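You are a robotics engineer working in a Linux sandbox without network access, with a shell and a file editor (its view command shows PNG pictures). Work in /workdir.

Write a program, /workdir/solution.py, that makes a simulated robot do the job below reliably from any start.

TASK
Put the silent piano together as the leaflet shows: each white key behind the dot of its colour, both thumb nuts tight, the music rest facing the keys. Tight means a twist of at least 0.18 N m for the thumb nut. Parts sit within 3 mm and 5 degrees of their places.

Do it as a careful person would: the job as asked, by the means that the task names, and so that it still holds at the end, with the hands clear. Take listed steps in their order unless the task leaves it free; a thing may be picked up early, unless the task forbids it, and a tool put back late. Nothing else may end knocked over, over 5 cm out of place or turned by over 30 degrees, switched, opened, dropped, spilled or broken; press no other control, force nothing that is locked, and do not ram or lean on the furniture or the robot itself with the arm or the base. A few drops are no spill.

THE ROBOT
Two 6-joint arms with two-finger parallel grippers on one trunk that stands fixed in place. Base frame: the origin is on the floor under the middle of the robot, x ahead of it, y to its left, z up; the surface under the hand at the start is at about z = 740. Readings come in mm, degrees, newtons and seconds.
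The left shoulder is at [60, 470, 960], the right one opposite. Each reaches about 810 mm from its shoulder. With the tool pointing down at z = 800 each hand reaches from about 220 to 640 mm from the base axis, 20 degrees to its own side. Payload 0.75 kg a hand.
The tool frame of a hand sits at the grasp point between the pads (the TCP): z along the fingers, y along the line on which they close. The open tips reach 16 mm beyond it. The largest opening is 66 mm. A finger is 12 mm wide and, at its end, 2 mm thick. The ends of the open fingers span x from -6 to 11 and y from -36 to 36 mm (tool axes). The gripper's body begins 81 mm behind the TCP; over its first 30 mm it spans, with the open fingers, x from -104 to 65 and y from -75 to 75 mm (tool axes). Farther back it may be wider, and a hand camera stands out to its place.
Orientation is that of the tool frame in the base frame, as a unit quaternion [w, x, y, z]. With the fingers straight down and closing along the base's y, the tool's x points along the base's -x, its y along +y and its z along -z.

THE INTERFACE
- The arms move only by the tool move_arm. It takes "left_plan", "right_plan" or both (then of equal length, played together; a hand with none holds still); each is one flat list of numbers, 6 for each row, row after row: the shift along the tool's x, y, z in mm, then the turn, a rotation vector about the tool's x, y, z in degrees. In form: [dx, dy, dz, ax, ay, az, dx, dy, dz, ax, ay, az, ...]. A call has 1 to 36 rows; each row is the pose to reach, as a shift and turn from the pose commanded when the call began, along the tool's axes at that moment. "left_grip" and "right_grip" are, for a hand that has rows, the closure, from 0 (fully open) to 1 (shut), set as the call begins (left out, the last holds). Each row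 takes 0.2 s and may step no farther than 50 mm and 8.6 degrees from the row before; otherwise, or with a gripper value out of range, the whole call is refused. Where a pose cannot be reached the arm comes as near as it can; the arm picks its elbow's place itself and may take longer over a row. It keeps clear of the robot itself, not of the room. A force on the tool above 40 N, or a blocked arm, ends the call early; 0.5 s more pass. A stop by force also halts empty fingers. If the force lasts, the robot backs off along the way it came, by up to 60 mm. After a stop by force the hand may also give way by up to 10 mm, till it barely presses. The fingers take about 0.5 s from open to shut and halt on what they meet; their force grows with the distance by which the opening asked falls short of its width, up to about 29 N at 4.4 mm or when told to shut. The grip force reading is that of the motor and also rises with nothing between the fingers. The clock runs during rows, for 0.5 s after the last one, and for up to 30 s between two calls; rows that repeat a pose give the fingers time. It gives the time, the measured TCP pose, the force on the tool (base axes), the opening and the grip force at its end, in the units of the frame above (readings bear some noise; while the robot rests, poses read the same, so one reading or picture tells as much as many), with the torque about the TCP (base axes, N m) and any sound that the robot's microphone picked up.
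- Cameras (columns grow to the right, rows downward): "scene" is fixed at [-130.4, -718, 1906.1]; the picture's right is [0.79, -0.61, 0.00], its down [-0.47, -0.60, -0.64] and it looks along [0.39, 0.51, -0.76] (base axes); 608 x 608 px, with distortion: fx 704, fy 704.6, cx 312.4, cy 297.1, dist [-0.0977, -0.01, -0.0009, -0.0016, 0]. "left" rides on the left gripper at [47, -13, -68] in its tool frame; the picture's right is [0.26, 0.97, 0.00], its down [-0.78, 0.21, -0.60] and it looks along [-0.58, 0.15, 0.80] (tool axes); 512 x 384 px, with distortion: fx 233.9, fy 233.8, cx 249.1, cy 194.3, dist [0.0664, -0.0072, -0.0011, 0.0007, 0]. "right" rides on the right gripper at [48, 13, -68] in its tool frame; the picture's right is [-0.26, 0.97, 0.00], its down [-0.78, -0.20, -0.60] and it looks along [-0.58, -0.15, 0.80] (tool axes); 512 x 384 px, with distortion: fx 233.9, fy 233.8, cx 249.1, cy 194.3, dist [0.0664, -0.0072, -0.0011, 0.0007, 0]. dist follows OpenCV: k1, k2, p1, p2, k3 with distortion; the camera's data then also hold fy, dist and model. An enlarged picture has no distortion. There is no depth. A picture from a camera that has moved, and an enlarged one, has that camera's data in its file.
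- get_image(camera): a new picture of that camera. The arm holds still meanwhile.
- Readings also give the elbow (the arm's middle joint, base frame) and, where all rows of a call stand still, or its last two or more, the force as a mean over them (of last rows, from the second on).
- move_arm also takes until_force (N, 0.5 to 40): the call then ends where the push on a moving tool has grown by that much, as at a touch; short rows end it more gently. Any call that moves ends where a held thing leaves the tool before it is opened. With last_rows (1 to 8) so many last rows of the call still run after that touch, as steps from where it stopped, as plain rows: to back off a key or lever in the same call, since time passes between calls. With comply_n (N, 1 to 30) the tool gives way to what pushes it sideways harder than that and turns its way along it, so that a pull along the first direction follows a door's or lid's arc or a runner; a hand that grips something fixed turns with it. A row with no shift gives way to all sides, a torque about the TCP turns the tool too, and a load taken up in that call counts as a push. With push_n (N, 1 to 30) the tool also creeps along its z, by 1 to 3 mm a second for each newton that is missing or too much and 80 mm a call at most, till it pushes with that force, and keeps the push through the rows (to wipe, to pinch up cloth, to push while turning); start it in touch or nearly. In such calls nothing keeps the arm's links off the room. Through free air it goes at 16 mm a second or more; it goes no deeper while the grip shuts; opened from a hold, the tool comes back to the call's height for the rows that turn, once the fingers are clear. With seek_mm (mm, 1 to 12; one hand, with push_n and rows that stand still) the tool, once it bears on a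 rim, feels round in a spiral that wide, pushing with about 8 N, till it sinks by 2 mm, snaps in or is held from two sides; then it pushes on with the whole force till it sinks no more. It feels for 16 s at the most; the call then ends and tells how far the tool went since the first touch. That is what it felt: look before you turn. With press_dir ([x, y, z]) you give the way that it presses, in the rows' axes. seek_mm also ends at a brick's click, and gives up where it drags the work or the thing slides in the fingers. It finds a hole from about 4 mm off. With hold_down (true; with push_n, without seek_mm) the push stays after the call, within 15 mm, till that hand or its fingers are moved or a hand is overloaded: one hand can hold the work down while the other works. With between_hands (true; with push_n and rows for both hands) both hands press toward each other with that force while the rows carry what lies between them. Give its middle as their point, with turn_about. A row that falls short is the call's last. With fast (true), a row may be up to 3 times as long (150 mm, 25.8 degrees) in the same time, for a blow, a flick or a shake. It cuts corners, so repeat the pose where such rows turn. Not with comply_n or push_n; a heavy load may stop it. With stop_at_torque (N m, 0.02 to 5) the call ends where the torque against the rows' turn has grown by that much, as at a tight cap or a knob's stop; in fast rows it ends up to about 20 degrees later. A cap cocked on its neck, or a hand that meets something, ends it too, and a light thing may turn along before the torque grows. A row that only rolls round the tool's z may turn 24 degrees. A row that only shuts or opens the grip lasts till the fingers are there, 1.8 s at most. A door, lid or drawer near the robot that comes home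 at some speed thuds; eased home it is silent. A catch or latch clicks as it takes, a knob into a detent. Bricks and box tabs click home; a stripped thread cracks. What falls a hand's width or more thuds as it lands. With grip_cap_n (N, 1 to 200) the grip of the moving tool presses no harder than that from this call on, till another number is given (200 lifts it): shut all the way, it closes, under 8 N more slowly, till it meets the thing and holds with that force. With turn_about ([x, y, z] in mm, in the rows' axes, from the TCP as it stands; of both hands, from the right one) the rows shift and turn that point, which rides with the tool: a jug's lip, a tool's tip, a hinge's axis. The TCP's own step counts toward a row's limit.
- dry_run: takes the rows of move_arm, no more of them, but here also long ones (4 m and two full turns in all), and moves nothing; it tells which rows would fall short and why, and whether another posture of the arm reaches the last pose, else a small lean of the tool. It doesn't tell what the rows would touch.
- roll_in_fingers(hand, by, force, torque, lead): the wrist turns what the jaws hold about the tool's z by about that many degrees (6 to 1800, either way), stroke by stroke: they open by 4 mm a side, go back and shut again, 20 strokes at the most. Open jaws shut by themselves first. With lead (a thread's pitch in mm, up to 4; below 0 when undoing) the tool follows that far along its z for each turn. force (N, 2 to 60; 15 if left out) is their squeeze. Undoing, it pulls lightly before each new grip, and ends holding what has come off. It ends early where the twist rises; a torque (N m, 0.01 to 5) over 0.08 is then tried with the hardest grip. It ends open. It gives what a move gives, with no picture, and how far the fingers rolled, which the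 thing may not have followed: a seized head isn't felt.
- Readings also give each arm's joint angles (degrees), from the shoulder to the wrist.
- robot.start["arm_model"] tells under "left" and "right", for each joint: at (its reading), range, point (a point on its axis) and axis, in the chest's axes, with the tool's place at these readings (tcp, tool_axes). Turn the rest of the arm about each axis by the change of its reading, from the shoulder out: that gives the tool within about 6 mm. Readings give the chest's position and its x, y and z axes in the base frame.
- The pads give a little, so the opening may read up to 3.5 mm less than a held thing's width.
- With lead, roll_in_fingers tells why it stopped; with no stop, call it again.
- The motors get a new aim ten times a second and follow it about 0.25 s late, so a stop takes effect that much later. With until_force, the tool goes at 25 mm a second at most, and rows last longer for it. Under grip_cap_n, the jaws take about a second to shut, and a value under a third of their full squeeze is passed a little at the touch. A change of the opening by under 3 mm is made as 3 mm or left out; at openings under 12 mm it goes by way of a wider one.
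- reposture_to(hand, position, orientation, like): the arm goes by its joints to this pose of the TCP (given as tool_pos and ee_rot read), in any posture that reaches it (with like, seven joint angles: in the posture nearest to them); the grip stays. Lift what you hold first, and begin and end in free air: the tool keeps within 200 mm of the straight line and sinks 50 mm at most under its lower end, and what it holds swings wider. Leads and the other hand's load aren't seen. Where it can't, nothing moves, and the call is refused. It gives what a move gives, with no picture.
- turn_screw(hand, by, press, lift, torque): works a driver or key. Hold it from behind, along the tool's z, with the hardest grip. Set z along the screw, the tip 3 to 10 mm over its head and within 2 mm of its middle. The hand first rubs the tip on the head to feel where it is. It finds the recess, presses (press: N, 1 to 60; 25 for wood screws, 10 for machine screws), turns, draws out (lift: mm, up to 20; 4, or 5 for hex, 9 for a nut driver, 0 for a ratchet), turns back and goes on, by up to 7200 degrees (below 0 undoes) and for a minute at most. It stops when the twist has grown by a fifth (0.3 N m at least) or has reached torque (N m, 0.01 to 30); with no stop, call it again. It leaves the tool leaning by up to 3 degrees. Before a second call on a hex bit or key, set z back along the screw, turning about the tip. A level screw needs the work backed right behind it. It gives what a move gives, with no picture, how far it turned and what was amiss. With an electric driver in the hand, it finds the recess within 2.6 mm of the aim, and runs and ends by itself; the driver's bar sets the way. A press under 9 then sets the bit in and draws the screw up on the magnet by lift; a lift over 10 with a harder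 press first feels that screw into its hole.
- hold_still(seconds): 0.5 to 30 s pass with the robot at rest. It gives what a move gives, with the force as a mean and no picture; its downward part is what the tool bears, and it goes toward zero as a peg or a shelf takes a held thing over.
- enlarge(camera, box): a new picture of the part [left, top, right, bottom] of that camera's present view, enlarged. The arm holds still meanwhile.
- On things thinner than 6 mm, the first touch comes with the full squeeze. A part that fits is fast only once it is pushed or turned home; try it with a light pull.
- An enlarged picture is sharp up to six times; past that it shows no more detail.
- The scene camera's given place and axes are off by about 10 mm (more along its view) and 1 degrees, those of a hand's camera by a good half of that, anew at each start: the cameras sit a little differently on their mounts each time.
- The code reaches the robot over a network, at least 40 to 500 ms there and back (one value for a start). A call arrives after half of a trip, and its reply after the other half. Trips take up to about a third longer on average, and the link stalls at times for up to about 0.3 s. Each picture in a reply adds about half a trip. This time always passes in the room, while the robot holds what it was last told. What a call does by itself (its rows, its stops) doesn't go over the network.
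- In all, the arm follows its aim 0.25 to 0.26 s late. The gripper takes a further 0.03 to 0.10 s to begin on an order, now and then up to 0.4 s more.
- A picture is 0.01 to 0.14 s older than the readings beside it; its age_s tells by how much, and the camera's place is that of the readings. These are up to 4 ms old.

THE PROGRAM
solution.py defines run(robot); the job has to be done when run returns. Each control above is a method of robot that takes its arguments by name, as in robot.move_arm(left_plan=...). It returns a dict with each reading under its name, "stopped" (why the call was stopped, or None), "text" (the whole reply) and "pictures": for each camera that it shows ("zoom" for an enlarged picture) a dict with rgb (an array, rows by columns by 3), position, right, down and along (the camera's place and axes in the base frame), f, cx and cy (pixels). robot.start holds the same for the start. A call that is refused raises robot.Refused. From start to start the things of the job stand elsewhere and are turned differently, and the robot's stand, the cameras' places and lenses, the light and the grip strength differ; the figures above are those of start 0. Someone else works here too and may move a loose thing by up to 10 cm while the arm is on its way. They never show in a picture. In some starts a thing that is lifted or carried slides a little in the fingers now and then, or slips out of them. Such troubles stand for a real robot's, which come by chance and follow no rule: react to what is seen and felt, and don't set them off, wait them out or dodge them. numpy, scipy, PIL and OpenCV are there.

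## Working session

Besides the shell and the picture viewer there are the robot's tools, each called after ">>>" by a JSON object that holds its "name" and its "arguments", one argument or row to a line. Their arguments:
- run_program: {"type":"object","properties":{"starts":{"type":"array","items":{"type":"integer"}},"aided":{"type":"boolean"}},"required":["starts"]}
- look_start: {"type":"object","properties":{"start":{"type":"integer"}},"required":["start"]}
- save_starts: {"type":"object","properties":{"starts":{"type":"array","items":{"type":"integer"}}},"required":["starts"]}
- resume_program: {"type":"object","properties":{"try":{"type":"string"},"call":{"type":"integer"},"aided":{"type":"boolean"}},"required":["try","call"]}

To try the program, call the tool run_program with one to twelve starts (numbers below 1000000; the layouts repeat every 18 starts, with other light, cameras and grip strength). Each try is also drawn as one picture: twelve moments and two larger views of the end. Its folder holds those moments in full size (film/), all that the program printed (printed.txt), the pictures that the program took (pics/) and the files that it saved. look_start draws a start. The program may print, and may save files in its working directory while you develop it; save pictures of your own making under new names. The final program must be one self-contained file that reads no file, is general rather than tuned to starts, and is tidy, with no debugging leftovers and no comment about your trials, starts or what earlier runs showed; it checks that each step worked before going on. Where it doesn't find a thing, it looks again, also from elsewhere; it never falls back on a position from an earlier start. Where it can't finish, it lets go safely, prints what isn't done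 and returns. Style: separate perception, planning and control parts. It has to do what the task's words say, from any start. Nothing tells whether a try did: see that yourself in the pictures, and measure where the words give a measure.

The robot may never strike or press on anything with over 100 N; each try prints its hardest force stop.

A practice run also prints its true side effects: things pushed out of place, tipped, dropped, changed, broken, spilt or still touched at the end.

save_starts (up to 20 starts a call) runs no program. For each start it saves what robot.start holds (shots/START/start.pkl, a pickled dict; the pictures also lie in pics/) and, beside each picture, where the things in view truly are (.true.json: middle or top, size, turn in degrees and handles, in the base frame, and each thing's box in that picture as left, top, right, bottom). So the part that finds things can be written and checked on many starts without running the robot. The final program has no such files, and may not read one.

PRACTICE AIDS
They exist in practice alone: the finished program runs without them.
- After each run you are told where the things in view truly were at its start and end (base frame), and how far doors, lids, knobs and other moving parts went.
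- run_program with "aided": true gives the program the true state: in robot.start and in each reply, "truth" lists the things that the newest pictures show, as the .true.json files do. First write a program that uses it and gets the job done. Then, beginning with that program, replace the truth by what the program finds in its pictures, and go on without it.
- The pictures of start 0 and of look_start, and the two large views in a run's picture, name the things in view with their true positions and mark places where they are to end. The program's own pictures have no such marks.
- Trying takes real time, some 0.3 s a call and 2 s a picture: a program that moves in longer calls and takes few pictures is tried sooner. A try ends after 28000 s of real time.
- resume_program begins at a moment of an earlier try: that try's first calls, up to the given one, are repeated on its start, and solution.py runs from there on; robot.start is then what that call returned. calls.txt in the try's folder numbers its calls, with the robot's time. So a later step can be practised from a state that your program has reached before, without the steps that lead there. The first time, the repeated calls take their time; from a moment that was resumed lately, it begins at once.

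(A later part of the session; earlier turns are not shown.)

```bash
cd /workdir; for s in 0 3 9; do echo == $s; grep -v "look " runs/011_start$s/notes.txt | cut -c1-165 | head -$([ $s = 3 ] && echo 12 || echo 95); done
```

```text
== 0
[2 3]   grip 66.0 -> 66.0
[5 5]   grip 66.0 -> 66.0
[6 5] FETCH teal key left 0,-20/22 yaw90 cost 0.1 at [498.8  550.52] 
[9 17]   confirm teal key pic 2 [-0.   -0.4  -0.59  0.17 -0.   -0.08] n225 s0.98 d0.15
[10 21]   ease [-0.9   0.01  0.25  0.21  0.04  0.26] dq [-0.08 -0.21  0.3   0.22 -0.33 -0.42] [-1  1  1 -1 -1  1]
[11 22]   grip 0.0 -> 11.4
[13 23]   hold pic 3 [-0.01 -0.28 -0.03  0.25  0.09 -0.29] n163 s0.97 d0.23
[13 23] INSERT teal key [10.07 20.   23.5 ] lift 0.0 q [-56.  48.  72.  25.  53. 107.]
[17 37]   hold pic 4 [-0.21 -1.2   0.28 -0.34 -0.03  0.36] n182 s0.98 d0.19
[17 37]   confirm key bed pic 4 [-0.01 -0.28  0.19  0.09 -0.    0.04] n250 s0.97 d0.30
[17 37]   offsets [-0.28 -0.88 36.4  -0.74 -0.88 36.12]
[18 40]   ease [-0.67  0.37 -1.4   0.    0.03 -0.06] dq [-0.02 -0.    0.29  0.05 -0.27 -0.09] [ 1  1  1  1 -1 -1]
[19 40]   hold pic 5 [ 0.03  0.01  0.17  0.08 -0.04 -0.04] n185 s0.98 d0.19
[19 40]   confirm key bed pic 5 [-0.05 -0.28 -0.   -0.1   0.02 -0.17] n174 s0.94 d0.48
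[19 40]   offsets [-0.4  -0.36 19.8  -0.49 -0.36 19.99]
[21 42]   hold pic 6 [ 0.11  0.01  0.03  0.25 -0.05 -0.21] n171 s0.99 d0.19
[22 45]   grip 19.7 -> 19.5
[24 46]   above_seat pic 7 0.7651231825109042 [0.13 0.44 0.29 0.08 0.44 0.77] n228 s0.96 d0.24 n213 s0.61 d0.25
[24 46] FETCH blue key right 0,-20/22 yaw90 cost 0.2 at [ 453.47 -117.6 ] 
[28 62]   confirm blue key pic 8 [ 0.54  0.09 -0.2   0.05  0.    0.01] n187 s0.97 d0.14
[29 66]   ease [-1.97 -1.08 -1.71 -0.21  0.32  0.1 ] dq [ 0.05  0.03  0.28  0.22 -0.01 -0.21] [-1  1  1 -1 -1  1]
[30 68]   ease [-0.65 -0.87 -0.54 -0.1   0.08  0.33] dq [-0.04 -0.08  0.29  0.   -0.2  -0.32] [-1  1  1 -1 -1  1]
[31 69]   grip 0.0 -> 11.4
[33 71]   hold pic 9 [-0.07  0.26 -0.46 -0.19 -0.01  0.43] n188 s0.96 d0.22
[33 71] INSERT blue key [36.93 20.   23.5 ] lift 0.0 q [  58.   56.   55.  -22.   59. -119.]
[34 74] move_arm stopped in row 5 (right hand): the held thing left the tool; the commanded pose is now the measured one ['stopped in row 5 (right hand): the held th
[34 74] TROUBLE in insert the right arm was stopped in row 5 (right hand): the held thing left the tool; the commanded pose is now the measured one
[36 76]   grip 0.0 -> 0.0
[39 82] FETCH blue key right 0,-20/22 yaw90 cost 0.2 at [ 440.4  -119.97] 
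[41 86]   confirm blue key pic 11 [-0.39 -0.36  0.26  0.01 -0.25  0.06] n187 s0.97 d0.14
[42 89]   ease [ 2.21  3.57  3.89  0.55 -0.77 -0.09] dq [ 0.18 -0.19 -0.36 -0.7  -0.11  0.87] [-1  1 -1 -1 -1  1]
[43 92]   ease [ 0.19  1.52  0.04 -0.11 -0.11 -0.01] dq [ 0.17  0.2  -0.39 -0.12  0.3   0.16] [-1  1 -1 -1 -1  1]
[44 93]   grip 0.0 -> 11.4
[46 94]   hold pic 12 [-0.03  0.97 -0.87 -0.22 -0.05  0.23] n195 s0.99 d0.22
[46 94] INSERT blue key [36.93 20.   23.5 ] lift 0.0 q [  58.   56.   55.  -22.   58. -119.]
[48 98]   hold pic 13 [-0.03  0.    0.01 -0.01 -0.01  0.07] n173 s0.98 d0.22
[48 98]   confirm key bed pic 13 [-0.58 -0.49 -0.46 -0.2   0.11  0.23] n229 s0.87 d0.12
[48 98]   offsets [ 3.94 -1.33 32.57  4.32 -1.33 32.07]
[49 101]   ease [ 0.02 -2.94 -2.81 -0.43  0.55 -0.53] dq [-0.2   0.23 -0.04  0.3   0.52  0.08] [ 1  1  1 -1 -1  1]
[50 103]   ease [ 0.16  0.16  0.63  0.07 -0.02 -0.2 ] dq [ 0.01  0.   -0.13 -0.01  0.12  0.18] [ 1  1  1 -1 -1  1]
[51 103]   hold pic 14 [-0.06 -0.77 -2.32 -3.41 -0.08  0.34] n178 s0.99 d0.22
[51 103]   confirm key bed pic 14 [ 0.07 -0.26 -0.14 -0.02 -0.05  0.02] n238 s0.85 d0.10
[51 103]   offsets [-0.2  -0.43 19.44 -0.37 -0.56 15.11]
[52 106]   ease [-0.02 -0.28 -1.25 -0.16  0.2  -0.12] dq [-0.03  0.24 -0.29  0.17  0.29 -0.09] [ 1  1  1 -1 -1  1]
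[53 106]   hold pic 15 [-0.09 -0.01 -0.41 -0.26 -0.01  0.1 ] n165 s0.99 d0.22
[53 106]   confirm key bed pic 15 [ 0.11  0.2   0.38  0.06  0.06 -0.19] n287 s0.86 d0.09
[53 106]   offsets [ 0.06 -0.26 18.86 -0.15 -0.26 18.17]
[55 109]   hold pic 16 [ 0.06  0.65  0.89  3.47 -0.1  -0.56] n161 s0.93 d0.23
[56 111] TROUBLE in insert the blue key didn't go over its pins
[57 112]   grip 0.0 -> 11.4
[58 114] INSERT blue key [36.93 20.   23.5 ] lift 0.0 q [  58.   55.   56.  -22.   58. -119.]
[60 115]   hold pic 17 [ 0.04 -0.01  0.33  0.12 -0.14  0.1 ] n182 s0.93 d0.23
[60 115]   confirm key bed pic 17 [ 0.77  0.4  -0.07  0.17 -0.09  0.28] n241 s0.86 d0.11
[60 115]   offsets [ 1.99  0.7  35.61  2.36  0.7  35.67]
[61 118]   ease [ 0.1   1.58  1.17  0.37 -0.4   0.04] dq [ 0.12 -0.14  0.16 -0.3  -0.47  0.37] [ 1  1  1 -1 -1  1]
[62 120]   ease [-0.03  0.08  0.04  0.02  0.05  0.09] dq [-0.02 -0.01  0.    0.08 -0.03 -0.13] [ 1  1  1 -1 -1  1]
[63 120]   hold pic 18 [ 0.05 -0.01  0.08  0.02 -0.16  0.02] n186 s0.98 d0.23
[63 120]   confirm key bed pic 18 [-1.04 -0.61  0.04 -0.1   0.07  0.02] n223 s0.81 d0.10
[63 120]   offsets [ 0.9   0.48 21.13  0.79  0.48 21.24]
[65 123]   hold pic 19 [-0.03 -0.06 -0.33 -0.19 -0.09  0.02] n136 s0.97 d0.24
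[66 125]   grip 19.7 -> 19.5
[68 127]   above_seat pic 20 0.13993798487081222 [-0.09 -0.01 -0.14 -0.06 -0.01 -0.13] n157 s0.98 d0.28 n157 s0.98 d0.28
[68 127] FETCH orange key left 0,-20/22 yaw90 cost 0.3 at [430.78 219.86] 
[71 136]   confirm orange key pic 21 [-0.22 -0.34 -0.    0.19 -0.02  0.01] n279 s0.96 d0.14
[72 140]   ease [-1.5  -0.2  -2.79  0.35 -0.03 -0.28] dq [-0.28  0.4   0.09  0.95 -0.05 -0.88] [ 1  1  1  1 -1 -1]
[73 142]   ease [-1.79  1.05 -1.55  0.38  0.13 -0.42] dq [-0.1   0.08  0.29  0.35 -0.03  0.01] [ 1  1  1  1 -1 -1]
[74 143]   grip 0.0 -> 12.6
[76 145]   hold pic 22 [-0.21  0.52  2.1   1.31  0.04 -0.2 ] n195 s0.97 d0.19
[76 145] INSERT orange key [-58.78  20.    23.5 ] lift 0.0 q [-52.  39.  90.  26.  43. 107.]
[78 148]   hold pic 23 [-0.03  0.03  0.22  0.12 -0.05  0.06] n191 s0.97 d0.18
[78 148]   confirm key bed pic 23 [ 0.13 -0.46  0.38  0.09 -0.08 -0.15] n446 s0.88 d0.08
[78 148]   offsets [-1.46 -2.23 31.69 -1.54 -2.23 31.41]
[79 151]   ease [-2.15 -1.35 -0.1  -0.09  0.03 -0.18] dq [-0.27 -0.09  0.19 -0.02 -0.12 -0.12] [ 1  1  1  1 -1 -1]
[80 153]   ease [-0.82 -0.74 -1.93  0.25  0.42 -0.12] dq [-0.05  0.39 -0.4  -0.43  0.36  0.47] [ 1  1  1  1 -1 -1]
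[81 155]   ease [-0.95  0.37 -0.45 -0.04  0.08  0.07] dq [-0.03 -0.08  0.23 -0.05 -0.1  -0.12] [ 1  1  1  1 -1 -1]
[82 158]   ease [-0.75  0.85 -1.37 -0.08  0.28  0.02] dq [ 0.1   0.    0.24 -0.31 -0.21  0.2 ] [ 1  1  1  1 -1 -1]
[83 158]   hold pic 24 [-0.09  0.17  0.69  0.84  0.05  0.13] n193 s0.96 d0.18
[83 158]   confirm key bed pic 24 [-0.04  0.16  0.    0.03  0.02  0.07] n399 s0.84 d0.08
[83 158]   offsets [-0.96 -0.65 20.13 -1.07 -0.65 20.81]
[84 161]   ease [ 0.19  0.1  -0.99  0.08 -0.19 -0.03] dq [-0.05  0.11  0.07  0.36 -0.16 -0.31] [ 1  1  1  1 -1 -1]
[85 161]   hold pic 25 [-0.03  0.01  0.1   0.05  0.05  0.02] n190 s0.97 d0.18
[85 161]   confirm key bed pic 25 [-0.11 -0.06 -0.05 -0.03  0.02 -0.03] n412 s0.84 d0.08
[85 161]   offsets [-0.04  0.29 20.24 -0.07  0.29 20.6 ]
[87 164]   hold pic 26 [-0.03  0.24  0.47  1.15  0.01  0.14] n176 s0.96 d0.19
[88 166]   grip 20.4 -> 20.4
[90 168]   above_seat pic 27 4.73283833153801 [-0.05  0.25  2.84 -0.33  0.22  4.73] n256 s0.94 d0.24 n265 s0.95 d0.24
[90 168] TROUBLE in insert the orange key isn't down in its place
[91 170] FETCH orange key left 0,-20/22 yaw90 cost 0.1 at [449.51 114.99] 
[93 172] TROUBLE in confirm the orange key isn't where it was
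== 3
[2 3]   grip 66.0 -> 65.9
[5 4]   grip 66.0 -> 65.9
[6 4] FETCH key rail left -68,0/12 yaw0 cost 0.2 at [240.26 228.55] 
[8 12] move_arm None ["left hand out of reach, approached as far as the arm can: row 17 (row 17: the arm would meet the robot's body; short by 3.0 mm and 1.0 degrees
[9 12]   confirm key rail pic 2 [ 1.29 -0.77  0.83 -0.02  0.09  0.13] n156 s0.83 d0.37
[10 15] move_arm None ["left hand out of reach, approached as far as the arm can: row 10 (row 10: the arm would meet the robot's body; short by 3.0 mm and 0.0 degree
[10 15]   ease [-0.13  0.44  7.77 -0.17  0.04  1.04] dq [ 0.16 -1.22  0.14 -0.45  1.   -0.46] [ 1  1  1  1 -1 -1]
[11 17]   ease [-0.6   1.48  7.34  0.08  0.31  0.69] dq [ 0.2  -1.14  0.16 -0.56  1.2   0.04] [ 1  1  1  1 -1 -1]
[11 17] TROUBLE in fetch the fingers didn't get down beside the key rail
[12 19] FETCH key rail left -82,0/12 yaw0 cost 0.2 at [241.12 229.78] 
[14 20]   confirm key rail pic 3 [-0.05  0.13 -0.01 -0.    0.04 -0.1 ] n144 s0.63 d0.34
[15 23]   ease [ 0.05 -0.81  7.32 -0.06 -0.11  0.38] dq [-0.04 -0.97 -0.14 -0.11  1.04 -0.25] [ 1  1  1  1 -1 -1]
== 9
[2 3]   grip 66.0 -> 66.0
[5 6]   grip 66.0 -> 66.0
[6 6] FETCH key rail right -82,0/30 yaw0 cost 0.8 at [338.93 199.63] 
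[9 15]   confirm key rail pic 2 [-1.44 -0.22  0.02  0.    0.01 -0.24] - n107 s0.54 d0.32
[10 19]   ease [-0.09  2.73  2.45  0.75 -0.14  0.15] dq [ 0.05 -0.06 -0.11  0.68 -0.39 -0.64] [ 1  1 -1  1 -1 -1]
[11 21]   ease [ 0.41  0.35 -0.38 -0.04 -0.34 -0.06] dq [ 0.09  0.03 -0.01 -0.41 -0.27  0.26] [ 1  1 -1  1 -1 -1]
[12 23]   grip 0.0 -> 26.9
[14 24]   hold pic 3 [2.33 0.62 1.14 0.04 0.24 0.6 ] n81 s0.75 d0.87
[14 24] INSERT key rail [ 0. 43. 43.] lift 0.0 q [14. 51. 65. 34. 61. 86.]
[16 30]   hold pic 4 [-0.1  -0.18 -1.48 -0.09  1.23 -0.12] n46 s0.96 d1.08
[16 30]   confirm key bed pic 4 [ 0.22  0.17  0.22  0.22 -0.06 -0.14] n232 s0.79 d0.44
[16 30]   offsets [-0.36 -1.09 40.86 -0.4   0.31 36.89]
[17 33]   ease [-0.29 -1.2   0.42  0.12  0.2   0.15] dq [-0.17  0.03 -0.09  0.09  0.4  -0.18] [ 1  1  1  1 -1 -1]
[18 36]   ease [-0.2  -0.37 -1.74 -0.08 -0.1   0.03] dq [-0.    0.06  0.21 -0.01 -0.29 -0.21] [ 1  1  1  1 -1 -1]
[19 36]   hold pic 5 [-0.04 -0.07 -0.64 -0.12  0.34 -0.05] n41 s0.87 d1.09
[19 36]   confirm key bed pic 5 [-0.07  0.13  0.19 -0.06  0.06 -0.01] n198 s0.77 d0.40
[19 36]   offsets [-0.44  0.32 23.26 -0.45  0.27 21.4 ]
[21 39]   hold pic 6 [ 0.05  0.    1.   -0.11 -0.54 -0.03] n39 s0.89 d0.96
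[22 42]   grip 35.0 -> 35.0
[24 44]   above_seat pic 7 2.0780872419545076 [-0.14 -0.42  2.08 -0.14 -0.72  1.97] n41 s0.71 d0.58 n38 s0.66 d0.58
[24 44] TROUBLE in insert the key rail isn't down in its place
[25 46] FETCH key rail right 96,0/30 yaw180 cost 0.8 at [ 572.24 -144.3 ] 
[27 48] TROUBLE in confirm the key rail isn't where it was
[74 202] TROUBLE in step the key rail is not to be seen
[116 340] TROUBLE in step the key rail is not to be seen
```

```bash
cd /workdir; ls; wc -l src/*.py dev/*.py; cat build.sh; cat src/a_geometry.py
```

```text
__pycache__
build.sh
cache
dev
pics
runs
shots
solution.py
src
start0
tmp
   199 src/a_geometry.py
   260 src/b_parts.py
   320 src/c_fit.py
   317 src/d_scene.py
   138 src/e_plan.py
   161 src/f_moves.py
   142 src/g_arm.py
   105 src/h_job.py
   124 src/i_job.py
    59 dev/base.py
    29 dev/base2.py
   161 dev/c_fit0.py
    36 dev/coarse0.py
    25 dev/dims.py
    13 dev/e1.py
    42 dev/e2.py
    18 dev/e3.py
    24 dev/e4.py
    32 dev/e5.py
    21 dev/e6.py
     9 dev/e7.py
    54 dev/e8.py
    56 dev/geo.py
    19 dev/kin0.py
    43 dev/lib.py
     4 dev/mkcache.py
    78 dev/model0.py
    15 dev/mont.py
    13 dev/plot.py
     8 dev/show.py
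    87 dev/trace.py
    26 dev/vis0.py
  2638 total
#!/bin/sh
# ./build.sh [experiment]  -> solution.py
cd /workdir; cat src/*.py > solution.py
if [ -n "$1" ]; then cat dev/trace.py dev/$1.py >> solution.py; fi
python3 -m py_compile solution.py
from collections import Counter, namedtuple
from functools import lru_cache
from itertools import product

import cv2
import numpy as np
from scipy.spatial.transform import Rotation

HANDS = ("left", "right")
UP = np.array([0.0, 0.0, 1.0])


class Trouble(Exception):
    """A step didn't go as planned; the job looks again and retries."""


class Stopped(Trouble):
    """A move ended early: at a touch, at a torque, or because the load left the hand."""


# ======================================================================
# Geometry.  Lengths are in mm; poses are 4 x 4 matrices.
# ======================================================================

def pose(position=(0, 0, 0), rotation=None):
    """One pose, or a stack of them for a stack of positions."""
    T = np.tile(np.eye(4), np.shape(position)[:-1] + (1, 1))
    T[..., :3, 3] = position
    if rotation is not None:
        T[..., :3, :3] = rotation
    return T


def turn(axis, degrees):
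    """The pose that turns about the x, y or z axis."""
    c, s = np.cos(np.radians(degrees)), np.sin(np.radians(degrees))
    i, j = {"x": (1, 2), "y": (2, 0), "z": (0, 1)}[axis]
    T = np.eye(4)
    T[i, i], T[i, j], T[j, i], T[j, j] = c, -s, s, c
    return T


def shift(x=0.0, y=0.0, z=0.0):
    return pose((x, y, z))


def raised(T, height):
    return shift(z=height) @ T


def inverse(T):
    return pose(-T[:3, :3].T @ T[:3, 3], T[:3, :3].T)


def apply(T, points):
    return np.asarray(points, float) @ T[:3, :3].T + T[:3, 3]


def from_vector(v):
    """The pose of a shift (mm) and a rotation vector (degrees)."""
    return pose(v[..., :3], Rotation.from_rotvec(np.radians(v[..., 3:])).as_matrix())


def to_vector(T):
    return np.r_[T[:3, 3], np.degrees(Rotation.from_matrix(T[:3, :3]).as_rotvec())]


def between(A, B, fraction):
    """The pose that far along the straight way from A to B."""
    return A @ from_vector(to_vector(inverse(A) @ B) * fraction)


def gap(A, B):
    """Distance (mm) and angle (degrees) between two poses."""
    v = to_vector(inverse(A) @ B)
    return np.linalg.norm(v[:3]), np.linalg.norm(v[3:])


def yaw_of(T):
    return np.degrees(np.arctan2(T[1, 0], T[0, 0]))


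def lean_of(T):
    return np.degrees(np.arccos(np.clip(T[2, 2], -1, 1)))


def wrap(degrees):
    return (degrees + 180.0) % 360.0 - 180.0


def unit(v):
    return v / np.maximum(np.linalg.norm(v, axis=-1, keepdims=True), 1e-9)


def orthonormal(R):
    u, _, vt = np.linalg.svd(R)
    return u @ vt


def adjoint(T):
    """Takes a small shift and turn given in T's axes to the axes that T is given in."""
    A = np.zeros((6, 6))
    A[:3, :3] = A[3:, 3:] = T[:3, :3]
    A[:3, 3:] = np.cross(T[:3, 3], T[:3, :3], axisb=0, axisc=0) * np.radians(1)
    return A


def spread_of(*deviations):
    """The covariance of a pose with these deviations in x, y, z (mm) and about them (degrees)."""
    return np.diag(np.square(np.ravel(deviations)).astype(float))


def grid(*axes):
    return np.stack(np.meshgrid(*axes, indexing="ij"), axis=-1).reshape(-1, len(axes))


def pointing(position, yaw=0.0, tilt=0.0, roll=0.0):
    """A tool pose with the fingers down, the camera toward `yaw` and the tips tilted that way."""
    return pose(position) @ turn("z", yaw) @ turn("x", roll) @ turn("y", -tilt) @ turn("x", 180)


class Chain:
    """Kinematics of one arm with its elbow up.

    `errors` holds what the readings don't tell: six joint offsets, the camera's
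    misplacement on its mount and the shoulder's misplacement on the trunk.
    """

    LOW = np.array([-120.0, -100.0, 14.0, -150.0, 14.0, -172.0])
    HIGH = np.array([120.0, 68.0, 160.0, 150.0, 122.0, 172.0])
    AXES = (2, 1, 1, 2, 1, 2)
    CRANK, UPPER, FORE, HAND = 59.55, 300.0, 300.0, 199.7

    def __init__(self, shoulder, mount=None):
        self.shoulder = np.asarray(shoulder, float)
        self.mount = mount
        self.errors = np.zeros(18)

    def base(self):
        return pose(self.shoulder) @ from_vector(self.errors[12:])

    def frames(self, q):
        """The frames of the six joints and of the tool."""
        links = (shift(), shift(), shift(self.CRANK, 0, self.UPPER), shift(0, 0, self.FORE), shift(), shift())
        frames, T = [], self.base()
        for link, axis, angle in zip(links, self.AXES, q + self.errors[:6]):
            T = T @ link @ turn("xyz"[axis], angle)
            frames.append(T)
        return frames + [T @ shift(0, 0, self.HAND)]

    def tool(self, q):
        return self.frames(q)[-1]

    def camera_in_tool(self):
        return self.mount @ from_vector(self.errors[6:12])

    def camera(self, q):
        return self.tool(q) @ self.camera_in_tool()

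    def jacobian(self, q, at):
        """How a frame `at` that rides on the hand moves, in its own axes, with each joint."""
        return np.stack([adjoint(inverse(at) @ frame)[:, 3 + axis]
                         for frame, axis in zip(self.frames(q), self.AXES)], axis=1)

    def sensitivity(self, q):
        """How the camera moves, in its own axes, with each of the errors."""
        camera = self.camera(q)
        return np.hstack([self.jacobian(q, camera), np.eye(6), adjoint(inverse(camera) @ self.base())])

    def joints(self, T):
        """Joint angles for one tool pose or a stack of them; NaN where the arm is too short."""
        T = inverse(self.base()) @ T
        x, y, z = np.moveaxis(T[..., :3, 3] - self.HAND * T[..., :3, 2], -1, 0)
        upper, crank = np.hypot(self.CRANK, self.UPPER), np.arctan2(self.CRANK, self.UPPER)
        span = np.sqrt(x * x + y * y + z * z)
        with np.errstate(invalid="ignore"):
            bend = np.arccos((span ** 2 - upper ** 2 - self.FORE ** 2) / (2 * upper * self.FORE))
            lift = np.arctan2(np.hypot(x, y), z) \
                - np.arccos((span ** 2 + upper ** 2 - self.FORE ** 2) / (2 * upper * span))
        waist, pitch = np.arctan2(y, x), lift + bend
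        c, s, cp, sp = np.cos(waist), np.sin(waist), np.cos(pitch), np.sin(pitch)
        forearm = np.stack([np.stack([c * cp, s * cp, -sp], -1), np.stack([-s, c, 0 * c], -1),
                            np.stack([c * sp, s * sp, cp], -1)], -2)
        R = forearm @ T[..., :3, :3]
        angles = [waist, lift - crank, bend + crank, np.arctan2(R[..., 1, 2], R[..., 0, 2]),
                  np.arccos(np.clip(R[..., 2, 2], -1, 1)), np.arctan2(R[..., 2, 1], -R[..., 2, 0])]
        return np.degrees(np.stack(angles, -1)) - self.errors[:6]

    def slack(self, q):
        """Degrees to the nearest joint limit; negative beyond it."""
        return np.nan_to_num(np.minimum(q - self.LOW, self.HIGH - q).min(-1), nan=-99.0)

    def gravity(self, q):
        """The torque (N m) that the arm's weight puts on each joint."""
        frames = self.frames(q)
        masses = ((1, (30, 0, 200), 0.8), (2, (0, 0, 130), 0.55), (4, (0, 0, 30), 0.3), (5, (-10, 0, 100), 0.6))
        return np.array([sum(np.cross(apply(frames[link], middle) - frame[:3, 3], -9.8e-3 * mass * UP) @ frame[:3, axis]
                             for link, middle, mass in masses if link >= joint)
                         for joint, (frame, axis) in enumerate(zip(frames, self.AXES))])
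```

```bash
cd /workdir; cat src/b_parts.py
```

```text
# ======================================================================
# The parts: their shapes, colours and places on the bed
# ======================================================================

TABLE, IVORY, WOOD, EBONY, WALNUT, FELT, BRASS, STEEL, LEAD, HOLE, UNKNOWN, DOT = range(12)
DOT_NAMES = ("red", "orange", "yellow", "green", "teal", "blue", "purple", "pink")
COLOURS = np.array([
    (100, 122, 141), (214, 215, 213), (186, 163, 115), (56, 56, 54), (108, 85, 67), (152, 73, 75),
    (175, 145, 60), (185, 186, 186), (132, 133, 132), (30, 22, 15), (100, 100, 100),
    (170, 82, 80), (212, 148, 90), (218, 203, 100), (90, 145, 92), (76, 148, 150), (72, 104, 164),
    (122, 94, 156), (212, 158, 176)], np.float32)

TABLE_Z = 740.0
PIN_X = np.r_[-30.8 - 13.99 * np.arange(4, -1, -1), -23.5 + 94 / 7 * (np.arange(7) + 0.5), 82.25]
WHITE_PINS, BLACK_PINS = (0, 2, 4, 5, 7, 9, 11, 12), (1, 3, 6, 8, 10)
PIN_Y, PIN_PITCH, PIN_TOP, KEY_SEAT, KEY_HEIGHT = 20.0, 74.0, 41.5, 23.5, 15.0
STUD_X, STUD_Y, STUD_TOP, RAIL_SEAT, RAIL_HEIGHT = 109.0, 43.0, 65.0, 43.0, 14.0
PEG_X, PEG_TOP = 55.0, 24.0
NUT_SIZE, NUT_HEIGHT = 25.3, 14.0
DOT_Y = -114.0
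STEPS = ("white", "black", "rail", "nut", "rest")


def level(T):
    """The nearest pose that stands flat on the table."""
    return shift(*T[:2, 3], TABLE_Z) @ turn("z", yaw_of(T))


class Solid:
    """A box or an upright cylinder of one material."""

    def __init__(self, frame, half, material, round=False, edges=True, bevel=0.0):
        self.frame, self.from_part = frame, inverse(frame)
        self.half, self.material = np.asarray(half, float), material
        self.round, self.edges, self.bevel = round, edges, bevel

    def moved(self, T):
        return Solid(T @ self.frame, self.half, self.material, self.round, self.edges, self.bevel)

    def corners(self):
        return apply(self.frame, grid((-1, 1), (-1, 1), (-1, 1)) * self.half)

    def outline(self):
        """Points on the edges, in units of the half sizes, and the edges' directions there."""
        if not self.edges:
            return np.zeros((0, 3)), np.zeros((0, 3))
        if self.round:
            a = np.linspace(0, 2 * np.pi, max(20, int(self.half[0] * 4)), endpoint=False)
            return np.c_[np.cos(a), np.sin(a), np.ones_like(a)], np.c_[-np.sin(a), np.cos(a), 0 * a]
        points, tangents = [], []
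        for axis in range(3):
            steps = np.linspace(-1, 1, int(self.half[axis] / 0.7) + 1)[1:-1]
            points.append(np.roll(grid((-1, 1), (-1, 1), steps), axis + 1, axis=1))
            tangents.append(np.tile(np.eye(3)[axis], (len(points[-1]), 1)))
        return np.concatenate(points), np.concatenate(tangents)


def box(x, y, z, material, edges=True, bevel=0.0):
    low, high = np.array([x, y, z], float).T
    return Solid(pose((low + high) / 2), np.abs(high - low) / 2, material, False, edges, bevel)


def post(x, y, z, diameter, material, edges=True):
    return Solid(shift(x, y, sum(z) / 2), (diameter / 2, diameter / 2, (z[1] - z[0]) / 2), material, True, edges)


def disc(x, y, z, diameter, material):
    return post(x, y, (z - 0.5, z + 0.05), diameter, material)


class Shape:
    """A rigid body made of solids, with the points of its edges."""

    def __init__(self, solids):
        self.solids = solids
        points, tangents, outward, sizes, bevels = [], [], [], [], []
        for solid in solids:
            at, along = solid.outline()
            points.append(apply(solid.frame, at * solid.half))
            tangents.append(along @ solid.frame[:3, :3].T)
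            outward.append((at * (1 - np.abs(along))) @ solid.frame[:3, :3].T)
            sizes.append(np.full(len(at), 2 * solid.half[0] if solid.round else 99.0))
            bevels.append(np.full(len(at), solid.bevel))
        self.points, self.tangents, self.outward, self.sizes, self.bevels = map(
            np.concatenate, (points, tangents, outward, sizes, bevels))
        corners = np.concatenate([solid.corners() for solid in solids])
        self.low, self.high = corners.min(0), corners.max(0)
        self.middle, self.extent = (self.high + self.low) / 2, (self.high - self.low) / 2

    def contains(self, points, margin):
        return np.any([(np.abs(apply(solid.from_part, points)) < solid.half + margin).all(-1) for solid in self.solids], axis=0)


def bed_shape():
    """The key bed: x runs to the player's right, y from the dots to the back."""
    inner = (-95.5, 95.5)
    solids = [box((-122, 122), (-140, 140), (0, 10.5), WALNUT, bevel=1.5),
              box(inner, (-140, -117), (0, 22), WALNUT, bevel=1.5),
              box(inner, (-102, -84), (10.5, 14.3), FELT)]
    for y in ((15, 25), (88, 126)):
        solids += [box(inner, y, (10.5, KEY_SEAT - 1.5), WALNUT, False), box(inner, y, (KEY_SEAT - 1.5, KEY_SEAT), FELT)]
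    for side in (-1, 1):
        cheek = (side * 95.5, side * 122)
        solids += [box(cheek, (-140, 27), (0, 31.4), WALNUT, bevel=1.5),
                   box(cheek, (27, 140), (0, RAIL_SEAT), WALNUT, bevel=1.5),
                   post(side * STUD_X, STUD_Y, (RAIL_SEAT, STUD_TOP), 6, UNKNOWN, False)]
    solids += [disc((i - 3.5) * 23.5, -128.3, 22, 17, DOT + i) for i in range(8)]
    solids += [post(x, y, (KEY_SEAT, PIN_TOP), 4, UNKNOWN, False) for x in PIN_X for y in (PIN_Y, PIN_Y + PIN_PITCH)]
    return Shape(solids)


def head_offset(note):
    return (note - 3.5) * 23.5 - PIN_X[WHITE_PINS[note]]


def stem_width(note):
    return 13.4 if note < 3 else 12.7 if note < 7 else 22.5


def key_tail(width):
    """The wooden half of a key, whose origin is under its front hole."""
    return [box((-width / 2, width / 2), (-8, 111), (0, KEY_HEIGHT), WOOD, bevel=0.4),
            disc(0, 0, KEY_HEIGHT, 4.6, HOLE), disc(0, PIN_PITCH, KEY_HEIGHT, 4.6, HOLE),
            disc(0, 91, KEY_HEIGHT, 9.1, LEAD), disc(0, 103, KEY_HEIGHT, 9.1, LEAD)]


def white_key_shape(note):
    width, head = stem_width(note), head_offset(note)
    return Shape(key_tail(width) + [
        box((-width / 2, width / 2), (-87, -8), (0, KEY_HEIGHT), IVORY, bevel=0.4),
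        box((head - 11.25, head + 11.25), (-134, -87), (0, KEY_HEIGHT), IVORY, bevel=0.4),
        disc(head, DOT_Y, KEY_HEIGHT, 16.9, DOT + note)])


def black_key_shape():
    return Shape(key_tail(12.4) + [box((-6.2, 6.2), (-85, -8), (0, KEY_HEIGHT), EBONY),
                                   box((-5.1, 5.1), (-80, -8), (KEY_HEIGHT, 26), EBONY)])


def rail_shape():
    solids = [box((-122, 122), (-14, 14), (0, RAIL_HEIGHT), WALNUT, bevel=1.0)]
    for side in (-1, 1):
        solids += [disc(side * STUD_X, 0, RAIL_HEIGHT, 7.7, HOLE),
                   post(side * PEG_X, 0, (RAIL_HEIGHT, PEG_TOP), 6, UNKNOWN, False)]
    return Shape(solids)


def nut_shape():
    return Shape([post(0, 0, (0, NUT_HEIGHT), NUT_SIZE, BRASS), disc(0, 0, NUT_HEIGHT, 6.4, HOLE)])


def rest_shape():
    """The music rest, whose origin is midway between its holes; its ledge faces -y."""
    return Shape([box((-72, 72), (-12, 16), (0, 10), WOOD, bevel=0.8),
                  box((-70, 70), (10.5, 15.5), (10, 85.5), WOOD, bevel=0.8)]
                 + [disc(side * PEG_X, 0, 10, 7, HOLE) for side in (-1, 1)])


class Seat:
    """A place on the bed for a part whose `holes` go `depth` mm down over pins; `turns` fit equally well."""

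    def __init__(self, kind, position, holes, depth, turns=(0,), note=None):
        self.kind, self.note, self.pose, self.depth = kind, note, pose(position), depth
        self.holes, self.turns = np.array(holes, float), np.stack([turn("z", yaw) for yaw in turns])

    def poses(self, bed):
        return bed @ self.pose @ self.turns

    def nearest(self, bed, T):
        return max(self.poses(bed), key=lambda goal: goal[:3, 0] @ T[:3, 0])

    def offsets(self, bed, T):
        """How far each hole of a part at T lies from its place."""
        return apply(inverse(self.nearest(bed, T)) @ T, self.holes) - self.holes


def seats_on_bed():
    key_holes, key_depth = [(0, 0, 0), (0, PIN_PITCH, 0)], PIN_TOP - KEY_SEAT
    rail_top = RAIL_SEAT + RAIL_HEIGHT
    return [*(Seat("white", (PIN_X[pin], PIN_Y, KEY_SEAT), key_holes, key_depth, note=note)
              for note, pin in enumerate(WHITE_PINS)),
            *(Seat("black", (PIN_X[pin], PIN_Y, KEY_SEAT), key_holes, key_depth) for pin in BLACK_PINS),
            Seat("rail", (0, STUD_Y, RAIL_SEAT), [(-STUD_X, 0, 0), (STUD_X, 0, 0)], STUD_TOP - RAIL_SEAT, (0, 180)),
            *(Seat("nut", (x, STUD_Y, rail_top), [(0, 0, 0)], STUD_TOP - rail_top, range(0, 360, 15))
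              for x in (-STUD_X, STUD_X)),
            Seat("rest", (0, STUD_Y, rail_top), [(-PEG_X, 0, 0), (PEG_X, 0, 0)], PEG_TOP - RAIL_HEIGHT)]


def finger_corners(opening):
    """For each finger, in the tool's axes, the corners of a hull around it."""
    levels = (((-1.5, 8.5), (0, 2), 16), ((-20, 20), (3.5, 18), -25), ((-27, 24), (5, 23), -42), ((-27, 22), (5, 23), -56))
    section = [(x, y, z) for xs, ys, z in levels for x in xs for y in ys]
    return [(np.array(section, float) + (0, opening / 2, 0)) * (1, side, 1) for side in (-1, 1)]


def carriage_corners(opening):
    """The corners of the slides that carry the fingers."""
    return [grid((-45, -5), side * (opening / 2 + np.array([12, 70])), (-58, -44)) for side in (-1, 1)]


@lru_cache
def hand_points(opening):
    """Points on the hand in the tool's axes: those on the fingers' ends, and all the others."""
    ends, others = [], []
    for corners in finger_corners(opening):
        levels = corners.reshape(-1, 4, 3)
        for fraction in np.r_[0:0.6:0.075, 0.75, 1.0]:
            a, b, c, d = levels[0] + fraction * (levels[1] - levels[0])
            ring = np.concatenate([np.linspace(a, c, 5), np.linspace(b, d, 5)])
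            (ends if fraction < 0.6 else others).append(ring)
        others.append(levels[2])
    others += [grid((-25, 0, 22), np.linspace(-78, 78, 12), [-66]),
               grid((45, 65), (-26, 0, 26), [-62]),
               grid((-45, -60, -75, -90, -105), np.linspace(-33, 33, 5), [-88]),
               grid([-120], (-33, 0, 33), [-112])]
    return np.concatenate(ends), np.concatenate(others)


PAD = shift(3.6, 0, 15.5)


class Grasp:
    """A way to hold a part: `hold` is the tool's pose in the part's axes."""

    def __init__(self, tips, yaw, tilt, width, cost, pad=PAD):
        self.hold = pointing(tips, yaw, tilt) @ inverse(pad)
        self.hold[2, 3] += tips[2] - apply(self.hold @ PAD, [(-4.7, 0, 0), (4.7, 0, 0)])[:, 2].min()
        self.tilt, self.width, self.cost = tilt, width, cost
        self.opening, self.release = max(width + 13, 24.0), max(width + 7, 16.0)


def key_grasps(width, height, stations):
    return [Grasp((0, y, height), yaw, tilt, width, abs(y + 25) / 70 + abs(tilt - 20) / 50 + 0.4 * (yaw < 0))
            for y in stations for yaw in (90, -90) for tilt in (-25, -12, 0, 12, 22, 30, 38)]


def white_key_grasps(note):
    head = [Grasp((head_offset(note), -100, 8.5), yaw, tilt, 22.5, 2.5) for yaw in (90, -90) for tilt in (-25, 0, 22, 35)]
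    return key_grasps(stem_width(note), 8.5, (-68, -52, -36, -20, 22, 38, 54, 92)) + head


def black_key_grasps():
    return key_grasps(12.4, 9.5, (-72, -56, -40, -24, 22, 38, 54, 92))


def rail_grasps():
    return [Grasp((side * x, 0, 3.5), yaw, tilt, 28.0, abs(x - 75) / 60 + abs(tilt - 15) / 50)
            for side in (-1, 1) for x in (68, 82, 96) for yaw in (0, 180) for tilt in (-25, -12, 0, 12, 22, 30, 38)]


def rest_grasps():
    return [Grasp((x, 13, 66), yaw, tilt, 5.0, abs(x) / 100 + abs(tilt - 15) / 50)
            for x in (-55, -28, 0, 28, 55) for yaw in (0, 180) for tilt in (-30, -15, 0, 15, 30, 42, 52)]


def nut_grasps():
    return [Grasp((0, 0, 3.5), yaw, -tilt, NUT_SIZE, tilt / 6, shift(z=15.5))
            for yaw in range(0, 360, 30) for tilt in (0, 8, 14, 20, 26, 32, 37)]
```

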